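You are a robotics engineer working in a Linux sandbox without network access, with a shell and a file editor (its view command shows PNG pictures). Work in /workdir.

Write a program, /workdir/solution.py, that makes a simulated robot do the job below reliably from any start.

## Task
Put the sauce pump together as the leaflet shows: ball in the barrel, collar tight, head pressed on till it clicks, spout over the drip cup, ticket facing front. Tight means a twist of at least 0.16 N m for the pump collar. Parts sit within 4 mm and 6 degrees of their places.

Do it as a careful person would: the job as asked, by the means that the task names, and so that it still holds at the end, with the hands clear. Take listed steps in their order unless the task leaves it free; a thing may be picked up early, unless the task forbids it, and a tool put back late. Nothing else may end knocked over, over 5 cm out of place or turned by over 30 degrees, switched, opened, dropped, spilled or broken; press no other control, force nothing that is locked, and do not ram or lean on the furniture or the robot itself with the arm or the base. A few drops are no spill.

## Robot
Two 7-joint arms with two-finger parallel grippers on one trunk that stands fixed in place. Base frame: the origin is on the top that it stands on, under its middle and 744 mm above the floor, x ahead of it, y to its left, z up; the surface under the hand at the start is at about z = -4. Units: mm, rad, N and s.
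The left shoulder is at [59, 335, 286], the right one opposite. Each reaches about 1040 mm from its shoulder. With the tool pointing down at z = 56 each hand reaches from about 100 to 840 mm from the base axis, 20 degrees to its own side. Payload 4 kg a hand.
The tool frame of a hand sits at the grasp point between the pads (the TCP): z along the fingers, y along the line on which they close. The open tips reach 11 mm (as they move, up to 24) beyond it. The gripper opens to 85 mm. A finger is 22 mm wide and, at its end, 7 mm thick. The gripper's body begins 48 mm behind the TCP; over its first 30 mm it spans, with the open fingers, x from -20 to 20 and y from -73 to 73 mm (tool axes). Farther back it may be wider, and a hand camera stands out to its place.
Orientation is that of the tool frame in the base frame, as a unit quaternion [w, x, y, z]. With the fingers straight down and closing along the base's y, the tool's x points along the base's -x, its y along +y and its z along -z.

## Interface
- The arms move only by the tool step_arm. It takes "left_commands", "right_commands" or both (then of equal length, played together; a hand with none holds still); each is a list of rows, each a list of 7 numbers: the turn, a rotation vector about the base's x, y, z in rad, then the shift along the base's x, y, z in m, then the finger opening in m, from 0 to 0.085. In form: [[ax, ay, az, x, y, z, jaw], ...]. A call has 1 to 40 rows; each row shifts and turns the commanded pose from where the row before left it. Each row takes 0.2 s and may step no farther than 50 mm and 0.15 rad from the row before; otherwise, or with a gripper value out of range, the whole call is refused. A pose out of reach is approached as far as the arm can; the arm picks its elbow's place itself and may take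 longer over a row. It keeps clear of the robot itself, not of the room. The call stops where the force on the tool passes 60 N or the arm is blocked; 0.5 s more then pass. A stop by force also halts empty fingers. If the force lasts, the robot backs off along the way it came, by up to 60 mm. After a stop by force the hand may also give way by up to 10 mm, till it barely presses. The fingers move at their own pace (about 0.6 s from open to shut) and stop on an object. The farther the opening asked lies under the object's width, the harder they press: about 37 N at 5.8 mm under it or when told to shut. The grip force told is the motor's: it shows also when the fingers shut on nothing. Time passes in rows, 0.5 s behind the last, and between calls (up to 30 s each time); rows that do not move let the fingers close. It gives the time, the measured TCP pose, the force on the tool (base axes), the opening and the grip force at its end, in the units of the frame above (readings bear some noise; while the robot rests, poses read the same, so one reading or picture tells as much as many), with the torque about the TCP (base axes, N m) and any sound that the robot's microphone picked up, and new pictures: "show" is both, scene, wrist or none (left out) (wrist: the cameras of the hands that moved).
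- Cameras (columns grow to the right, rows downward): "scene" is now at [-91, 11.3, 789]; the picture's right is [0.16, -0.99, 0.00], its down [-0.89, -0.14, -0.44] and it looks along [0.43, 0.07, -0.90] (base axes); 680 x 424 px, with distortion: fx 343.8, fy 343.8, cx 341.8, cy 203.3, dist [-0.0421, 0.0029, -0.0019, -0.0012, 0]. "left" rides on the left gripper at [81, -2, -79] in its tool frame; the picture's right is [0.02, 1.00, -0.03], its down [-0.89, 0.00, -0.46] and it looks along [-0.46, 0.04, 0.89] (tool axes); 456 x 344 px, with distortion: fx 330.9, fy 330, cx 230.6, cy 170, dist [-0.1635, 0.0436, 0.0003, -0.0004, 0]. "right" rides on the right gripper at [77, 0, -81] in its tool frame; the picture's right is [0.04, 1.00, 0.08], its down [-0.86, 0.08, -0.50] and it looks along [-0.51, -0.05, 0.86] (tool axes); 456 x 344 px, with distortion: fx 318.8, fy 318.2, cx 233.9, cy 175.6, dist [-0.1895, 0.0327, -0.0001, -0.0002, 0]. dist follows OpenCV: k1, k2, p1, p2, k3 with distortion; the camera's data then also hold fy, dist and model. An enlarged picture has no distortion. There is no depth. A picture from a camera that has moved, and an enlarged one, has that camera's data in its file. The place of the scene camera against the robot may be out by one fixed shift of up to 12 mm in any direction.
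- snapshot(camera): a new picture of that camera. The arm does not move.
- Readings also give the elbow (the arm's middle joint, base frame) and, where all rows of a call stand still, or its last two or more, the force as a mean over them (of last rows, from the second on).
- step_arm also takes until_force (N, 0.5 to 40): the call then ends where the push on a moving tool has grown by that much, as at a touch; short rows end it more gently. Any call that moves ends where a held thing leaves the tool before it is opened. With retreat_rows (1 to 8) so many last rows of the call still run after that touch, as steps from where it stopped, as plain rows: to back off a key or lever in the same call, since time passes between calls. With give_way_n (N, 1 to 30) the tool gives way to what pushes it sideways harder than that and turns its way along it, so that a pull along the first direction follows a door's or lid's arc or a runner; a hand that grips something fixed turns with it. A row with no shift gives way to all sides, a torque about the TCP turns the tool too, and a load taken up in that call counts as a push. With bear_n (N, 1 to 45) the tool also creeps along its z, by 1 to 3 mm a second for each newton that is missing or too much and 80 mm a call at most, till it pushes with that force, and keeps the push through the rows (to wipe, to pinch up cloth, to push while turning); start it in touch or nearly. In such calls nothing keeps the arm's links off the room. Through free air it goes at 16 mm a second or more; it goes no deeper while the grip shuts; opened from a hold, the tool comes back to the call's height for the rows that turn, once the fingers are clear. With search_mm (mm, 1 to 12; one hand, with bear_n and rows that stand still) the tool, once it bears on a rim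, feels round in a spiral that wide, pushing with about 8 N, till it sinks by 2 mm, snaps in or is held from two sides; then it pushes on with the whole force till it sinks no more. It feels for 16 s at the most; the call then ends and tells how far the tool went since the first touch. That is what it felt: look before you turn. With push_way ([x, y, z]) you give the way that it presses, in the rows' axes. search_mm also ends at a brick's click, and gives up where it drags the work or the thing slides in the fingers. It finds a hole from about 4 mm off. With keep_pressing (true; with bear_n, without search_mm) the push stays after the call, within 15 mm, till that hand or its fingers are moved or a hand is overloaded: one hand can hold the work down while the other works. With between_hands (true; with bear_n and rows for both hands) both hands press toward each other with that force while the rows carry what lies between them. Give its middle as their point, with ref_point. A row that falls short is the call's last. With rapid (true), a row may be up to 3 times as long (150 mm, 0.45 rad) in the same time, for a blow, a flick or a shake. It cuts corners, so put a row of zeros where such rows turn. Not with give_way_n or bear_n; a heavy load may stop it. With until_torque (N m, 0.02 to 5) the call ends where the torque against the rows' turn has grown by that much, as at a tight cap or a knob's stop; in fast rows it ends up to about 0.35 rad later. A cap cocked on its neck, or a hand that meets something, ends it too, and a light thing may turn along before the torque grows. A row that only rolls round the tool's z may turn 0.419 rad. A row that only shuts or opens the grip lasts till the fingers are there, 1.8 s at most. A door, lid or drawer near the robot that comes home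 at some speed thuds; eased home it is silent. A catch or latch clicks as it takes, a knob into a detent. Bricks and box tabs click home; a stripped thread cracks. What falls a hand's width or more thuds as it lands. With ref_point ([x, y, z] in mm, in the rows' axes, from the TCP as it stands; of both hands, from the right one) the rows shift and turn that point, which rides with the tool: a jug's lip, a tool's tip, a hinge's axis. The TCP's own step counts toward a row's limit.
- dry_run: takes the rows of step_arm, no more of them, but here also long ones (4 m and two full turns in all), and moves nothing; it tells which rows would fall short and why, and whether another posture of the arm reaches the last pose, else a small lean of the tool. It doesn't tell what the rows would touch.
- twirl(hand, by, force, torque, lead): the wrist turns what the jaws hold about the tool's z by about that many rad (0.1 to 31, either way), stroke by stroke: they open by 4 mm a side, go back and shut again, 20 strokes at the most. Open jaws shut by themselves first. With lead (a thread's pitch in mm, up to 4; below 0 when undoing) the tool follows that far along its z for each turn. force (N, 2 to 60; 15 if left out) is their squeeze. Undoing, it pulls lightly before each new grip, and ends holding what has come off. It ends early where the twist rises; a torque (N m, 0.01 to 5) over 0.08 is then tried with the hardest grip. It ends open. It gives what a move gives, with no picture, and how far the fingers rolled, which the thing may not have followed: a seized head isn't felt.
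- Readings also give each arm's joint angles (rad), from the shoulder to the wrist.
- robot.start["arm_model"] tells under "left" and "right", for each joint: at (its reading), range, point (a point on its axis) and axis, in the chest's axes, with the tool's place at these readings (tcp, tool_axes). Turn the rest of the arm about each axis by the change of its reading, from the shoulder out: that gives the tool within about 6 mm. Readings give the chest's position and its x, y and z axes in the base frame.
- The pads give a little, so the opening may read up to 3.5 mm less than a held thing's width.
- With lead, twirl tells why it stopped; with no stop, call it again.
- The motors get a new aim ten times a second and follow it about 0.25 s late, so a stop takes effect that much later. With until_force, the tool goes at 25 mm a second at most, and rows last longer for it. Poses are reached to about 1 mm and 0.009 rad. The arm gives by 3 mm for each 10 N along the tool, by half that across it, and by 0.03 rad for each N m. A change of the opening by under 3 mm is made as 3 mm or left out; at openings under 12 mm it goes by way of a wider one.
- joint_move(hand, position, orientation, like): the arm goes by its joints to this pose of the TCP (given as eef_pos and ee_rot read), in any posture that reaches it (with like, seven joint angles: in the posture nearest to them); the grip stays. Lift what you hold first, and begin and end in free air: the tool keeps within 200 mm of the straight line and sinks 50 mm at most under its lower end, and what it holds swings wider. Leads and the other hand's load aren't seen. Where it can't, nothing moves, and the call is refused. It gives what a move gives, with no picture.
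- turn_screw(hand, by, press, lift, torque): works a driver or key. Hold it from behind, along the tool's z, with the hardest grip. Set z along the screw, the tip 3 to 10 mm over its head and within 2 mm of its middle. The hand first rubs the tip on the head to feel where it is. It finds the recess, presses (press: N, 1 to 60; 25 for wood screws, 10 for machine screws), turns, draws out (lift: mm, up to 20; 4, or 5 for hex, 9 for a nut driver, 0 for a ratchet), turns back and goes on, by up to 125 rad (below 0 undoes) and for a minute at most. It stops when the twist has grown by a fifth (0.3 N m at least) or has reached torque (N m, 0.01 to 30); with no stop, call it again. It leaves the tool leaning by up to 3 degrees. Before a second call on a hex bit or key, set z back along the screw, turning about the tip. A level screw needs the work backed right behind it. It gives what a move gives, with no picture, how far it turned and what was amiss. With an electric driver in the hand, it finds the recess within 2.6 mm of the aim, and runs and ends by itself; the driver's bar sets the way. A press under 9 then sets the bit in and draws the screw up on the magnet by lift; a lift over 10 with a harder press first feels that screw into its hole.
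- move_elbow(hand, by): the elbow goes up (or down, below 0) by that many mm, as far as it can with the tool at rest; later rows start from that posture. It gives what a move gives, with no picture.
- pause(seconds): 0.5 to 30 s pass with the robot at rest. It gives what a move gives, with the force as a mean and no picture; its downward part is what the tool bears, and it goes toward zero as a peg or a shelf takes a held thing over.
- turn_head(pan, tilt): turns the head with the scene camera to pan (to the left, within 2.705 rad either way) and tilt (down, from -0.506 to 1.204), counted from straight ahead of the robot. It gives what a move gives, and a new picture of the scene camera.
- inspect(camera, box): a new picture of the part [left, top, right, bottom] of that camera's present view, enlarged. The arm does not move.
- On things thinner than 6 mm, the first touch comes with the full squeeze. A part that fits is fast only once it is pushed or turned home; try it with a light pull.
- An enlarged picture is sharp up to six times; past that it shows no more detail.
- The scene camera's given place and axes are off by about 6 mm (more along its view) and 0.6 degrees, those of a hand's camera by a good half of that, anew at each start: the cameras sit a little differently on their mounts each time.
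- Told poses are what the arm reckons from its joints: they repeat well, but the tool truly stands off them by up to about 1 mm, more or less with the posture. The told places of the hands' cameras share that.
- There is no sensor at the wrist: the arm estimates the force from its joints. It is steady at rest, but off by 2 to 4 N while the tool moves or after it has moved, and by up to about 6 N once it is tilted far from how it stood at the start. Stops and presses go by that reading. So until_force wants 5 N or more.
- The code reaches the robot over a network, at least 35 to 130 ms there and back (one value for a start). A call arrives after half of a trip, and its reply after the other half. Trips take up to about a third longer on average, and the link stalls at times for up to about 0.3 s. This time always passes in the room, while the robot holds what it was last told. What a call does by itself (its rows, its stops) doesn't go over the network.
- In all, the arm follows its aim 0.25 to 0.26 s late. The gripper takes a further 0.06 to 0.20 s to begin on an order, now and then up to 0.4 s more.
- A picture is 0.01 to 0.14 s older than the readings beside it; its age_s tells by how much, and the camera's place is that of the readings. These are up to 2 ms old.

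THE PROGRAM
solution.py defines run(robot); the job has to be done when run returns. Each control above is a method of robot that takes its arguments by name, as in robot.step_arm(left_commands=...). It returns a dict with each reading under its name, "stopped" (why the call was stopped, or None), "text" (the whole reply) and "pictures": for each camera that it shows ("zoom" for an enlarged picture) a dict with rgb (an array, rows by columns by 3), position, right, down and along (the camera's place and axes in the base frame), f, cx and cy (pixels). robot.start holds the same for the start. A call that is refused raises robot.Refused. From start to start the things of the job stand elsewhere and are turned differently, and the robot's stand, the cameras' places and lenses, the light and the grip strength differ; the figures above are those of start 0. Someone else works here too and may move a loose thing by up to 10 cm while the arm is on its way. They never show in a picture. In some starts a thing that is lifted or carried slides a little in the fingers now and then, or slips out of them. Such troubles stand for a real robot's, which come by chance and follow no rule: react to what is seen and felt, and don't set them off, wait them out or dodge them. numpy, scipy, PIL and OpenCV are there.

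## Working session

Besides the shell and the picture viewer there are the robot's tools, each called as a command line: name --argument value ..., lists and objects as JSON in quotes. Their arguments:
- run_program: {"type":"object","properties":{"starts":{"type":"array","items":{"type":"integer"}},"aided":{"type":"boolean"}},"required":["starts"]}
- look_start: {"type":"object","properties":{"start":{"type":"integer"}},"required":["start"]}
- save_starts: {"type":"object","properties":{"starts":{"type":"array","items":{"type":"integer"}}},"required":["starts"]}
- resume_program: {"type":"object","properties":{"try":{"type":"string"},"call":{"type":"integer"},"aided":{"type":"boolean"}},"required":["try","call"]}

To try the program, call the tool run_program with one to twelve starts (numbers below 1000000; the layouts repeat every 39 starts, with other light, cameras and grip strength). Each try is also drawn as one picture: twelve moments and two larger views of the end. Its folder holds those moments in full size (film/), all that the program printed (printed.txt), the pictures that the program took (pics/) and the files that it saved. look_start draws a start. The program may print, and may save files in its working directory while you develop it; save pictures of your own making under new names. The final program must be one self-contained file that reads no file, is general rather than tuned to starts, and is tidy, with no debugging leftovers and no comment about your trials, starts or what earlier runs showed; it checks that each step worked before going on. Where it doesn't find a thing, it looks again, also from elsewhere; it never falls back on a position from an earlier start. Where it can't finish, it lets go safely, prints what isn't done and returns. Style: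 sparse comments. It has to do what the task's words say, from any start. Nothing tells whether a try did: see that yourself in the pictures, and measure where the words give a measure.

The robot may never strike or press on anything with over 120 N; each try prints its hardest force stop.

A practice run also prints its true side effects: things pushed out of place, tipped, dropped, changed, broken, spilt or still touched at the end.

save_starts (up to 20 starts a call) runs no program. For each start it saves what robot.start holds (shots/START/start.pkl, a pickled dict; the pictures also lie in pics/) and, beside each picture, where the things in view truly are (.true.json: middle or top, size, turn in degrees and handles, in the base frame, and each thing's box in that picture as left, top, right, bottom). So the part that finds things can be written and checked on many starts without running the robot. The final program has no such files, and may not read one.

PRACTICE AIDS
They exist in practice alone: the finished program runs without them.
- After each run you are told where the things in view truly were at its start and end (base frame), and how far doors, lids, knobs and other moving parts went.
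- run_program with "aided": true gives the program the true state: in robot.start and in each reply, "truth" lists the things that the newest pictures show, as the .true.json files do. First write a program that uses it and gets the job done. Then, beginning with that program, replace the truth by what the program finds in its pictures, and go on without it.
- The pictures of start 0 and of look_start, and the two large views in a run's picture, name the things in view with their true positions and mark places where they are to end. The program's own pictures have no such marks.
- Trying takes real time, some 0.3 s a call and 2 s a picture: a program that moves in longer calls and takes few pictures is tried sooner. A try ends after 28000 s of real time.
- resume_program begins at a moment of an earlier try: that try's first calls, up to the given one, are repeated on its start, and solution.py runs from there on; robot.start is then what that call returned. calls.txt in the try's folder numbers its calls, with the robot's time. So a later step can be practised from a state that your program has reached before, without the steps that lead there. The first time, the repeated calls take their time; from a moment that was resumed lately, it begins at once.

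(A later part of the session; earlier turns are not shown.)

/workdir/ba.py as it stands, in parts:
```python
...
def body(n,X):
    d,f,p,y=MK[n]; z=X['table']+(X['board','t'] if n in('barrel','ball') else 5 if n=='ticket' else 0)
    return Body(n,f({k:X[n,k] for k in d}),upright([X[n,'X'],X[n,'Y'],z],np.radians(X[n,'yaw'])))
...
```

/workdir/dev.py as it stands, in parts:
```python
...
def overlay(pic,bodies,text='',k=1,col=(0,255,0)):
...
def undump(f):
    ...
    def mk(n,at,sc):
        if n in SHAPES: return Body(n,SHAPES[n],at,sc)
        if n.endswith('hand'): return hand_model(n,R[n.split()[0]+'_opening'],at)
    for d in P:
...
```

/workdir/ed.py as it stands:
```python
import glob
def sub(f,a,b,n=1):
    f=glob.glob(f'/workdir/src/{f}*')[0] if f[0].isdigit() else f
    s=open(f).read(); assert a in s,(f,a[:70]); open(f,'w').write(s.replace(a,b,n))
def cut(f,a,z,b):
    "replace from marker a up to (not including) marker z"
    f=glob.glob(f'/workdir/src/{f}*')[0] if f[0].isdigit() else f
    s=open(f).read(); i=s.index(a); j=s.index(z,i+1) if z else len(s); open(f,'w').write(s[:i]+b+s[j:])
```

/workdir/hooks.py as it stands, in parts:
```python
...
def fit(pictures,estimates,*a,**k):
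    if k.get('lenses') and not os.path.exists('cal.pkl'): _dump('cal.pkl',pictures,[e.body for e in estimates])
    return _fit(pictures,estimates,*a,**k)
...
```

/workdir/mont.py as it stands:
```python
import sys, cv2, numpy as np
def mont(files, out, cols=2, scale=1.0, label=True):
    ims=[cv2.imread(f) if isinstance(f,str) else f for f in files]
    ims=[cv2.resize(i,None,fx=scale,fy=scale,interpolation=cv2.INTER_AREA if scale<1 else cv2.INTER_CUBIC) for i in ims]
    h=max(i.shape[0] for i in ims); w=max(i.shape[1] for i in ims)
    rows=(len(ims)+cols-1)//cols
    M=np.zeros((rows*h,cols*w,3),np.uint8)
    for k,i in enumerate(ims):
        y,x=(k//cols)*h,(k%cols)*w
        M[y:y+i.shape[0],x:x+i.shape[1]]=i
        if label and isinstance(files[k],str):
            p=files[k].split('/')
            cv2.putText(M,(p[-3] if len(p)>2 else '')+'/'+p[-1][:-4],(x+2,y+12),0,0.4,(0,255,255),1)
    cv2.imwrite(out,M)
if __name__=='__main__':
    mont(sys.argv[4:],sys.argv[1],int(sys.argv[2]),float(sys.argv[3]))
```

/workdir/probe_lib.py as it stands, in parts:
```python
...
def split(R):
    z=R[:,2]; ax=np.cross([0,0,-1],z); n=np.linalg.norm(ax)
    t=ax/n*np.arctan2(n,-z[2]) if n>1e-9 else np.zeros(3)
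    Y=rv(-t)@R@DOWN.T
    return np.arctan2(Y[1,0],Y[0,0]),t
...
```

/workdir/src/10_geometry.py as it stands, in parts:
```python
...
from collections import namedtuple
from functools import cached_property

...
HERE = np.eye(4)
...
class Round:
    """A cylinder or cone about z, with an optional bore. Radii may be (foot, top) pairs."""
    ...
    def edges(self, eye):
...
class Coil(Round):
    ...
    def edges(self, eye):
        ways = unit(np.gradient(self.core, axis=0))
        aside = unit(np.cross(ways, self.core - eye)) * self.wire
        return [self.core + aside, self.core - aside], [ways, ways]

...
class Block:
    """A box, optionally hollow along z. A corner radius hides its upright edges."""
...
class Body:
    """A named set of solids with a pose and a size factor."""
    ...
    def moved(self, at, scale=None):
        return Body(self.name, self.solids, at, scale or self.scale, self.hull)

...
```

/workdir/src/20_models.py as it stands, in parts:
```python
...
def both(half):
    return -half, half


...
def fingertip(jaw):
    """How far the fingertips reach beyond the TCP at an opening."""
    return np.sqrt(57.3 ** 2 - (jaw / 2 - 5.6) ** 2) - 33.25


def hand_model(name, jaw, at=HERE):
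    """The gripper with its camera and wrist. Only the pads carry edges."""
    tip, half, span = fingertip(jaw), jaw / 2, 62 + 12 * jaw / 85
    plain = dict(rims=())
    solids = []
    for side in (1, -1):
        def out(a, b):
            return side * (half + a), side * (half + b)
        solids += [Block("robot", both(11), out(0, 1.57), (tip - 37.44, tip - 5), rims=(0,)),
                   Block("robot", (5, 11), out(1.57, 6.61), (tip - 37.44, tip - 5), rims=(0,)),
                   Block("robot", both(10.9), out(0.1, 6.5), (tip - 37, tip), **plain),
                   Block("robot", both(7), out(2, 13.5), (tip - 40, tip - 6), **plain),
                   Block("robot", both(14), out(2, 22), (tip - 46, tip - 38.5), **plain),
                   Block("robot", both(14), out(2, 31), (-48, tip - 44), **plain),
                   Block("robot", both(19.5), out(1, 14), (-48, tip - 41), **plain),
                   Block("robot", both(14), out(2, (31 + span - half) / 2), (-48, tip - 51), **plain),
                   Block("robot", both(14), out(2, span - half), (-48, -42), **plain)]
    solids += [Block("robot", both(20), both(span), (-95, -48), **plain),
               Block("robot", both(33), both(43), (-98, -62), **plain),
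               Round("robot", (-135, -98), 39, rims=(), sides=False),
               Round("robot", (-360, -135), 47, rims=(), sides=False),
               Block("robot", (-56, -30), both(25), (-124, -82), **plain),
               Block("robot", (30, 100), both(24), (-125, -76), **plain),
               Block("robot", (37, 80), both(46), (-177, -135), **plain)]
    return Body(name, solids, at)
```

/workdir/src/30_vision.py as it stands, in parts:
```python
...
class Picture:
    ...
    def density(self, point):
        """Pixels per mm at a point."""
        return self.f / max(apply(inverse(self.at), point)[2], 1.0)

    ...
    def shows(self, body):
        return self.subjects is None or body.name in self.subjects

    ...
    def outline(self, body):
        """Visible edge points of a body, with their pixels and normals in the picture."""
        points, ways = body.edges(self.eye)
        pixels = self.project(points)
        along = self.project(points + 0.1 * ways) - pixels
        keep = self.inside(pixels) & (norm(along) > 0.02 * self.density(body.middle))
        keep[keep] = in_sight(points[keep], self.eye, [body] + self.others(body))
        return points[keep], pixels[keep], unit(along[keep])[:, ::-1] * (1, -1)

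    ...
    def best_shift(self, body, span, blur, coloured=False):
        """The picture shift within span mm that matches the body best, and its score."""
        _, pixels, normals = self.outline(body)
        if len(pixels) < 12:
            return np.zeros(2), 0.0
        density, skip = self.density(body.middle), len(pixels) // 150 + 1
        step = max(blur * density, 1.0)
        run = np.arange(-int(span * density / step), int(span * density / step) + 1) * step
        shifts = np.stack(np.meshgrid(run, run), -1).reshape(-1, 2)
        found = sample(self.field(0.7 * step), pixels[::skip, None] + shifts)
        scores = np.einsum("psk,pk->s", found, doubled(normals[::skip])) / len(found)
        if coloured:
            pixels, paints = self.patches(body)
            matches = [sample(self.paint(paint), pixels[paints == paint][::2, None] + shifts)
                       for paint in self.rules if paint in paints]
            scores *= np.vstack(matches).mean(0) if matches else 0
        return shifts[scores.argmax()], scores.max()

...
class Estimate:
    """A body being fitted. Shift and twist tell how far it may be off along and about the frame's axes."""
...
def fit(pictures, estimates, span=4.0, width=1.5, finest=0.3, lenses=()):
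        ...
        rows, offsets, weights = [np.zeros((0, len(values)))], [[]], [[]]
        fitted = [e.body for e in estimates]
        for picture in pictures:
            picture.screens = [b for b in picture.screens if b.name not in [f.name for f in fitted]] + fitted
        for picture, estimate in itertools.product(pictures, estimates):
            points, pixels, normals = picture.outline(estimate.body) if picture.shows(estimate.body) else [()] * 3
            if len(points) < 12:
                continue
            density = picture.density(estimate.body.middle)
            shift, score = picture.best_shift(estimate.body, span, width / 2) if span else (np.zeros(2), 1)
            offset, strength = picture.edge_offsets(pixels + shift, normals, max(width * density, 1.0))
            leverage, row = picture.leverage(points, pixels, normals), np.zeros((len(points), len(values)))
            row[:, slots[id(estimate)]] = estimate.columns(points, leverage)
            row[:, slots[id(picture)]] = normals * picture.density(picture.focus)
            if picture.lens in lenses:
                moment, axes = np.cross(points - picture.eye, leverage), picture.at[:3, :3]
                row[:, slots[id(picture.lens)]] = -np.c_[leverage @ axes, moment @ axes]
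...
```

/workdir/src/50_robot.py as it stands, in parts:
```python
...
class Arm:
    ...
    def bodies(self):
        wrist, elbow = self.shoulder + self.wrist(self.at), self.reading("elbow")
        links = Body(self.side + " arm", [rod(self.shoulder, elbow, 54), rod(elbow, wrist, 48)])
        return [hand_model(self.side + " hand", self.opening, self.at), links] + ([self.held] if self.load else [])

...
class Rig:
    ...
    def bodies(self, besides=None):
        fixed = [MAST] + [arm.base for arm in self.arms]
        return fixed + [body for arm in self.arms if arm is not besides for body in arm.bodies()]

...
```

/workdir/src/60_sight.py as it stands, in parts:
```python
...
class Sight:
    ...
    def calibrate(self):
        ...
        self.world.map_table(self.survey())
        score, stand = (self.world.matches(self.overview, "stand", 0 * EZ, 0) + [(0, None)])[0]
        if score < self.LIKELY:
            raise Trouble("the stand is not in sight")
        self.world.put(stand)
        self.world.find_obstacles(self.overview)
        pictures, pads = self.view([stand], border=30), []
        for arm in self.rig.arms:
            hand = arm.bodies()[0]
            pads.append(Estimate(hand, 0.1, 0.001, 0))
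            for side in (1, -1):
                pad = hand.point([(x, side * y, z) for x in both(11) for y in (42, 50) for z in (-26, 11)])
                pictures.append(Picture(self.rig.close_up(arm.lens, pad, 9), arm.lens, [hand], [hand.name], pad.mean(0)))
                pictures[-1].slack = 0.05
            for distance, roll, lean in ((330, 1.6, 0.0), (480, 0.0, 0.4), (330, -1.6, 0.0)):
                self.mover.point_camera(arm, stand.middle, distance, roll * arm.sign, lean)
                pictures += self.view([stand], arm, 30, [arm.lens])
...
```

```bash
cd /workdir && for s in 0 6 10; do cat runs/019_start$s/o.txt | sed -E 's/ at \[[^]]*\]//; s/\/-?[0-9.]+@/@/g; s/^\[[^]]*\]//'; done
```

```text
 m1 stand 0.81 s0.82@1.0 l0.52@1.0 r0.85@1.0 l0.85@1.0 l0.94@1.0 l0.86@1.0 r0.87@1.0 r0.91@1.0 r0.77@1.0 tilt 0.1
 table -4.52 scale 0.9783 ('scene', array([-6.5, -0.8, -9. ]), array([2.3, 5.6, 1.9])) ('left', array([-2.6, -0.7, -2.2]), array([-5.8, -1.4, -2.6])) ('right', array([ 0.4,  0. , -7.5]), array([-1.4,  3.3, -0.3]))
 m2 board 0.77 s0.79@1.0 l0.74@0.9 r0.78@1.0 tilt 0.1 err [-0.6 -0.3  0.3]
 m3 pot 0.90 s0.91@1.0 l0.91@1.0 r0.87@0.8 tilt 0.4 err [-0.5 -2.1 -0.9]
 m4 lid 0.83 s0.84@1.0 l0.82@1.0 r0.83@1.0 tilt 0.1 err [ 0.1  0.6 -1.1]
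 m5 barrel 0.75 s0.68@1.0 l0.81@1.0 r0.75@1.0 tilt 0.1 err [-0.4  0.1 -0.1]
 m6 barrel 0.13 s0.37@0.9 l-0.00@0.9 r0.00@1.0 tilt 2.0 err [-250.5  324.7   -7.1]
 m7 collar 0.85 s0.86@1.0 l0.81@1.0 r0.88@1.0 tilt 0.3 err [-0.2  0.4 -0.4]
 m8 head 0.81 s0.85@1.0 l0.74@1.0 r0.83@1.0 tilt 0.2 err [-0.1  4.  -0. ]
 m9 cup 0.69 s0.83@1.0 l0.57@1.0 r0.65@1.0 tilt 0.1 err [-1.   0.5  0.1]
 m10 cup 0.26 s0.66@0.8 l-0.04@0.8 r0.20@0.8 tilt 2.8 err [ 66.7 240.    0.9]
 m11 ticket 0.57 s0.64@1.0 l0.58@1.0 r0.44@1.0 tilt 1.2 err [ 0.3  0.6 -0.8]
 m12 plunger 0.76 s0.75@1.0 l0.69@1.0 r0.80@1.0 tilt 0.0 err [-0.5  0.4  0. ]
 m13 spring 0.57 s0.56@1.0 l0.60@1.0 r0.55@1.0 tilt 0.7 err [0.3 0.9 0.1]
 m14 ball 0.62 s0.78@1.0 l0.51@1.0 r0.57@1.0 tilt 0.0 err [-1.   0.4 -0.6]
 missing []
 m1 stand 0.75 s0.76@1.0 l0.50@1.0 r0.35@0.9 l0.86@1.0 l0.89@0.9 l0.89@1.0 r0.83@1.0 r0.93@1.0 r0.81@1.0 tilt 0.2
 table -7.63 scale 1.0173 ('scene', array([-9.7,  0.1,  5.5]), array([3.6, 1. , 6.1])) ('left', array([ 0.8, -1.3,  2.3]), array([ 1.8,  2.4, -3.8])) ('right', array([-0.3, -1.4,  2.4]), array([ 2.8,  7.9, -0.8]))
 m2 board 0.70 s0.75@1.0 l0.65@1.0 r0.67@0.5 tilt 0.1 err [-0.3 -0.8  0. ]
 m3 pot 0.73 s0.76@1.0 l0.82@0.6 r0.38@0.4 tilt 0.5 err [ 0.  -0.3 -0.5]
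 m4 lid 0.81 s0.86@1.0 l0.78@1.0 r0.79@0.6 tilt 0.1 err [-0.1  0.  -0.8]
 m5 barrel 0.74 s0.69@1.0 l0.80@0.9 r0.75@0.8 tilt 0.1 err [-0.3 -0.9 -1.2]
 m6 barrel 0.24 s0.32@1.0 l0.00@0.1 r-0.00@0.7 tilt 0.9 err [-204.6  -28.2   -0.6]
 m7 collar 0.78 s0.75@1.0 l0.74@1.0 r0.86@1.0 tilt 0.4 err [-0.8 -0.8 -0.2]
 m8 head 0.66 s0.65@1.0 l0.67@1.0 r0.67@0.2 tilt 0.9 err [ 4.8 -3.2 -0.7]
 m9 cup 0.64 s0.86@0.9 l0.45@0.4 r0.50@1.0 tilt 0.1 err [-1.  -0.8 -0.6]
 m10 cup 0.50 s0.53@0.7 l0.46@0.7 tilt 1.3 err [212.1 291.2 -14. ]
 m11 ticket 0.52 s0.56@1.0 l0.48@1.0 r0.53@1.0 tilt 0.7 err [ 0.7  0.6 -1.9]
 m12 plunger 0.67 s0.75@0.8 l0.60@1.0 tilt 0.1 err [-0.3 -0.3  0.2]
 m13 spring 0.71 s0.72@1.0 l0.70@1.0 tilt 0.1 err [-1.3  0.3 -0.3]
 m14 ball 0.20 s0.33@0.3 l0.00@0.2 tilt 0.0 err [177.9 239.   -3.9]
 m15 ball 0.46 s0.52@1.0 l0.42@1.0 r0.42@0.9 tilt 0.0 err [-0.8 -1.6 -1.3]
 missing []
 m1 stand 0.79 s0.78@1.0 l0.61@1.0 r0.76@1.0 l0.87@1.0 l0.90@0.9 l0.80@1.0 r0.86@1.0 r0.92@1.0 r0.76@1.0 tilt 0.0
 table -7.72 scale 0.9763 ('scene', array([ -5. ,   2.2, -10.1]), array([  7.3,  -4.2, -10.2])) ('left', array([-0.1, -2.2,  7. ]), array([-0.1,  2.9, -2.6])) ('right', array([ 1.3, -2. , -3.3]), array([-1. , -4. , -3.5]))
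 m2 board 0.78 s0.87@1.0 l0.62@0.8 r0.82@1.0 tilt 0.1 err [-0.2  0.7  0.1]
 m3 pot 0.85 s0.77@1.0 l0.85@1.0 r0.93@1.0 tilt 0.5 err [-1.1  0.  -0.1]
 m4 lid 0.84 s0.85@1.0 l0.85@1.0 r0.80@0.8 tilt 0.1 err [-0.6 -1.   0.2]
 m5 barrel 0.78 s0.74@1.0 l0.82@0.9 r0.79@1.0 tilt 0.1 err [-0.6  0.1 -0.6]
 m6 barrel 0.13 s0.39@1.0 l-0.02@1.0 r0.02@1.0 tilt 1.4 err [-209.1  338.5   -4.2]
 m7 barrel 0.18 s0.38@1.0 l0.00@0.4 r0.00@1.0 tilt 2.5 err [-317.   -71.8   -5. ]
 m8 collar 0.84 s0.84@0.8 tilt 0.3 err [ 0.3  0.8 -2.5]
 m9 head 0.82 s0.87@1.0 l0.78@1.0 r0.82@1.0 tilt 0.2 err [-0.1  4.6 -0.2]
 m10 cup 0.82 s0.89@1.0 l0.72@1.0 r0.84@1.0 tilt 0.1 err [ 0.2 -0.2 -0.1]
 m11 cup 0.26 s0.66@0.8 l-0.04@0.8 r0.25@0.8 tilt 0.5 err [100.7 282.1  -2.4]
 m12 spring 0.66 s0.62@1.0 l0.67@1.0 r0.68@1.0 tilt 0.1 err [-0.2 -0.6  1. ]
 m13 ball 0.37 s0.37@0.5 tilt 0.0 err [-206.6   93.4   -3.7]
 m14 ball 0.54 s0.66@1.0 l0.42@1.0 r0.56@1.0 tilt 0.0 err [-0.5 -0.1 -0.6]
 m15 ball 0.58 s0.58@1.0 tilt 0.0 err [-10.1 218.6  -4.7]
 m16 plunger 0.34 s0.79@0.5 l0.22@0.6 tilt 0.1 err [-0.2 -0.1 -1. ]
 m17 ticket 0.73 l0.80@1.0 r0.56@1.0 tilt 2.3 err [-1.2 -0.1 -1. ]
 missing []
```

```bash
cd /workdir && cat > t8.py <<'E'
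from dev import *
ims=[]
for s in (0,6,10):
    P,B,R,L=undump(f'runs/019_start{s}/cal.pkl'); stand=B[0]
    for usepads in (0,1):
        for l in L: l.fix=HERE
        for p in P: p.centre=p.told_centre
        stand=B[0]; pads=[Estimate(b,0.1,0.001,0) for b in B[1:]]*usepads
        for span,width in((24,3.),(3,1.)):
            stand=fit(P,[Estimate(stand,20,(0.002,0.002,0.1),0.03)]+pads,span,width,lenses=L)[0]
        print(s,usepads,stand.origin,round(stand.scale,4),[l.fix[:3,3] for l in L])
        print('   ',' '.join(f"{p.lens.name[0]}{(p.centre-p.told_centre)/p.density(p.focus)}" for p in P if p.shows(stand)))
    if s==0:
        ims+=[overlay(p,[b for b in [stand]+[e.body for e in pads] if p.shows(b)]) for p in P[1:5]]
mont(ims,'v/a.png',4)
E
python3 t8.py
```

```text
0 0 [369.38 166.05  -4.53] 0.9783 [array([-6.48, -0.75, -8.98]), array([-2.56, -0.68, -2.17]), array([ 0.43,  0.02, -7.46])]
    s[-0.09 -0.05] l[-0.54  0.02] r[-0.16 -0.03] l[ 0.05 -0.01] l[ 0.14 -0.08] l[-0.19  0.09] r[-0.01  0.1 ] r[-0.09  0.02] r[ 0.1  -0.12]
0 1 [369.38 166.05  -4.52] 0.9783 [array([-6.49, -0.76, -8.99]), array([-2.55, -0.67, -2.17]), array([ 0.41,  0.03, -7.46])]
    s[-0.09 -0.05] l[-0.54  0.01] r[-0.15 -0.03] l[ 0.05 -0.01] l[ 0.14 -0.08] l[-0.19  0.09] r[-0.01  0.1 ] r[-0.09  0.02] r[ 0.1  -0.12]
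6 0 [399.08 113.17  -7.62] 1.0172 [array([-9.61,  0.03,  5.57]), array([ 0.8 , -1.26,  2.29]), array([-0.26, -1.42,  2.44])]
    s[0.04 0.06] l[-0.63  0.55] r[ 0.07 -0.67] l[-0.04 -0.27] l[0.04 0.  ] l[0.04 0.23] r[ 0.15 -0.06] r[-0.    0.11] r[-0.2  -0.01]
6 1 [399.08 113.17  -7.62] 1.0172 [array([-9.61,  0.03,  5.57]), array([ 0.8 , -1.26,  2.29]), array([-0.26, -1.42,  2.44])]
    s[0.04 0.06] l[-0.63  0.55] r[ 0.07 -0.67] l[-0.04 -0.27] l[0.04 0.  ] l[0.04 0.23] r[ 0.15 -0.06] r[-0.    0.11] r[-0.2  -0.01]
10 0 [349.82 160.65  -7.72] 0.9763 [array([ -5.01,   2.22, -10.14]), array([-0.09, -2.23,  6.99]), array([ 1.26, -1.98, -3.35])]
    s[-0.01 -0.  ] l[-0.93 -0.38] r[-1.06  0.88] l[-0.32  0.08] l[0.05 0.15] l[ 0.35 -0.26] r[-0.15 -0.37] r[ 0.24 -0.09] r[-0.05  0.38]
10 1 [349.82 160.65  -7.72] 0.9763 [array([ -5.01,   2.22, -10.14]), array([-0.09, -2.23,  6.99]), array([ 1.26, -1.98, -3.35])]
    s[-0.01 -0.  ] l[-0.93 -0.38] r[-1.06  0.88] l[-0.32  0.08] l[0.05 0.15] l[ 0.35 -0.26] r[-0.15 -0.37] r[ 0.24 -0.09] r[-0.05  0.38]
```

View /workdir/v/a.png

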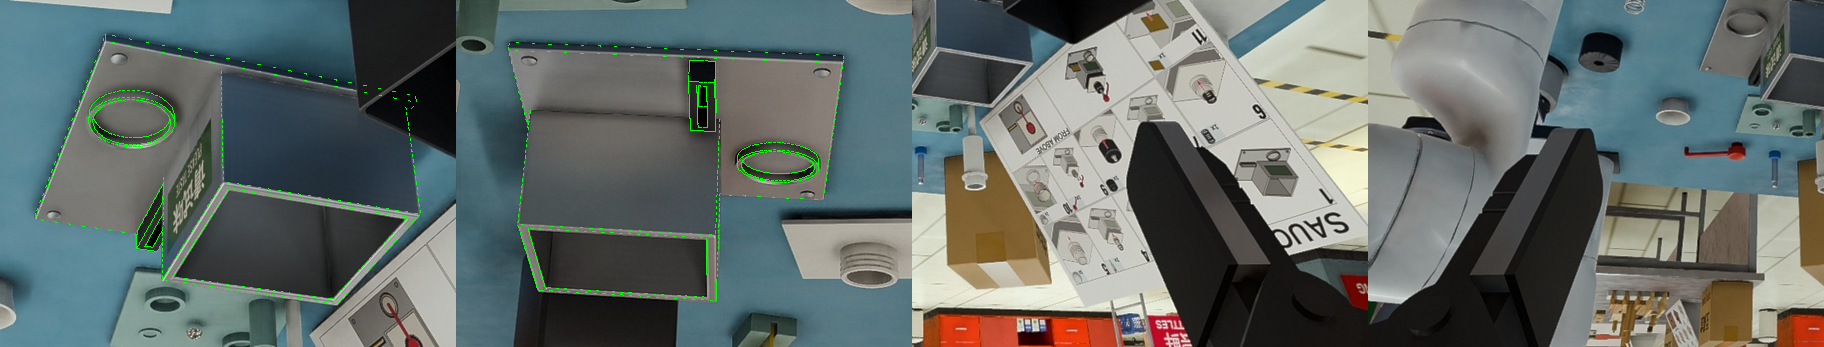

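```bash
cd /workdir && python3 - <<'E'
from ed import *
sub('30','0.02 * self.density(body.middle))','0.02 * self.density(points.mean(0)))')
sub('30','''        _, pixels, normals = self.outline(body)
        if len(pixels) < 12:''','''        points, pixels, normals = self.outline(body)
        if len(points) < 12:''')
sub('30','self.density(body.middle), len(pixels) // 150','self.density(points.mean(0)), len(points) // 150')
sub('30','density = picture.density(estimate.body.middle)','density = picture.density(points.mean(0))')
E
sed -i 's/for usepads in (0,1)/for usepads in (1,)/; s/P\[1:5\]/P[3:5]+P[8:10]/' t8.py; python3 t8.py
```

```text
0 1 [369.38 166.04  -3.43] 0.9784 [array([-6.12, -0.84, -9.96]), array([-2.23,  0.65, -3.01]), array([-0.26,  0.92, -8.8 ])]
    s[-0.09 -0.05] l[-0.74 -1.13] r[ 0.52 -0.88] l[0.09 0.  ] l[ 0.1  -0.03] l[-0.14  0.13] r[-0.13  0.07] r[-0.09  0.13] r[ 0.05 -0.12]
6 1 [399.03 113.16  -7.36] 1.0163 [array([-9.57,  0.12,  6.1 ]), array([ 0.65, -0.92,  2.37]), array([-0.32, -1.33,  2.58])]
    s[0.04 0.06] l[-0.6  0.2] r[ 0.13 -0.79] l[-0.04 -0.25] l[0.05 0.01] l[0.03 0.25] r[ 0.11 -0.05] r[0.01 0.13] r[-0.22 -0.01]
10 1 [349.94 160.68  -6.6 ] 0.9768 [array([ -5.44,   2.22, -11.62]), array([ 0.51, -1.75,  5.91]), array([ 1.16, -1.52, -4.81])]
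    s[-0.03  0.  ] l[-1.66 -0.91] r[-0.96  0.87] l[-0.14  0.05] l[-0.02  0.29] l[ 0.39 -0.36] r[-0.08 -0.35] r[ 0.16 -0.14] r[0.01 0.48]
```

View /workdir/v/a.png

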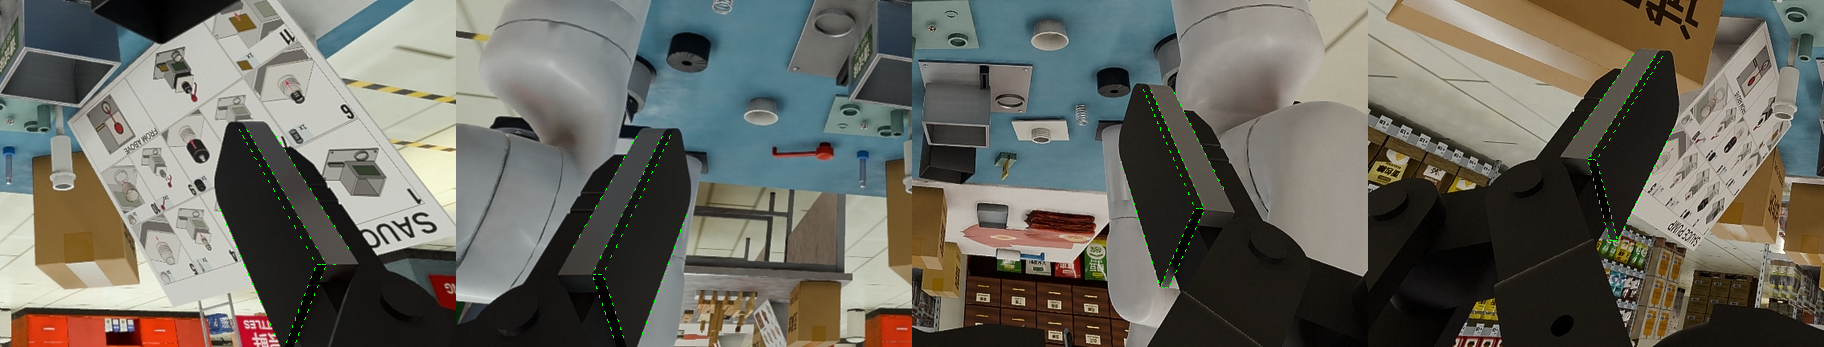

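```bash
cd /workdir && python3 - <<'E'
from ed import *
cut('20','def hand_model(',None,'''def pad_model(name, jaw, at):
    """The light strips on the finger pads' near sides, and the pads' far edges."""
    length, solids = fingertip(jaw) - np.array([37.44, 5]), []
    for side in (1, -1):
        solids += [Block("robot", (10.99, 11), side * (jaw / 2 + np.array([1.57, 6.61])), length, rims=(0,)),
                   Block("robot", (-11, -10.99), side * (jaw / 2 + np.array([0, 0.01])), length, rims=(0,))]
    return Body(name, solids, at)


@lru_cache
def hand_model(name, jaw):
    """The room taken by the gripper with its camera and wrist, in the tool frame."""
    tip, half, span = fingertip(jaw), jaw / 2, 62 + 12 * jaw / 85
    finger = [(11, 0, 6.6, tip - 37.5, tip),
              (7, 2, 13.5, tip - 40, tip - 6),
              (14, 2, 22, tip - 46, tip - 38.5),
              (14, 2, 31, -48, tip - 44),
              (19.5, 1, 14, -48, tip - 41),
              (14, 2, (31 + span - half) / 2, -48, tip - 51),
              (14, 2, span - half, -48, -42)]
    solids = [Block("robot", both(x), (side * (half + inner), side * (half + outer)), z)
              for x, inner, outer, *z in finger for side in (1, -1)]
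    solids += [Block("robot", both(20), both(span), (-95, -48)),
               Block("robot", both(33), both(43), (-98, -62)),
               Round("robot", (-135, -98), 39),
               Round("robot", (-360, -135), 47),
               Block("robot", (-56, -30), both(25), (-124, -82)),
               Block("robot", (30, 100), both(24), (-125, -76)),
               Block("robot", (37, 80), both(46), (-177, -135))]
    return Body(name, solids)


''')
sub('10','import cached_property','import cached_property, lru_cache')
sub('50','hand_model(self.side + " hand", self.opening, self.at)','hand_model(self.side + " hand", self.opening).moved(self.at)')
sub('dev.py',"hand_model(n,R[n.split()[0]+'_opening'],at)","hand_model(n,R[n.split()[0]+'_opening']).moved(at)")
sub('60','hand = arm.bodies()[0]','hand = pad_model(arm.side + " hand", arm.opening, arm.at)')
sub('t8.py','stand=B[0]\n','stand=B[0]; B[1:]=[pad_model(b.name,85.1,b.at) for b in B[1:]]\n')
E
python3 t8.py
```

```text
0 1 [369.39 166.02  -3.34] 0.9784 [array([ -6.26,  -0.92, -10.1 ]), array([-2.19,  0.67, -3.08]), array([-0.2 ,  1.  , -8.95])]
    s[-0.09 -0.05] l[-0.8  -1.18] r[ 0.33 -0.89] l[ 0.1 -0. ] l[ 0.09 -0.01] l[-0.14  0.13] r[-0.12  0.07] r[-0.09  0.14] r[ 0.06 -0.12]
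6 1 [399.   113.14  -7.25] 1.016 [array([-9.65,  0.07,  6.35]), array([ 0.63, -0.87,  2.43]), array([-0.28, -1.28,  2.6 ])]
    s[0.04 0.06] l[-0.61  0.12] r[ 0.05 -0.85] l[-0.04 -0.25] l[0.04 0.03] l[0.02 0.25] r[ 0.12 -0.05] r[0.01 0.14] r[-0.21 -0.  ]
10 1 [349.91 160.68  -6.55] 0.9767 [array([ -5.35,   2.21, -11.5 ]), array([ 0.47, -1.7 ,  5.94]), array([ 1.1 , -1.49, -4.77])]
    s[-0.03  0.  ] l[-1.59 -0.96] r[-0.8   0.83] l[-0.15  0.05] l[-0.02  0.3 ] l[ 0.38 -0.35] r[-0.09 -0.35] r[ 0.16 -0.13] r[0.   0.48]
```

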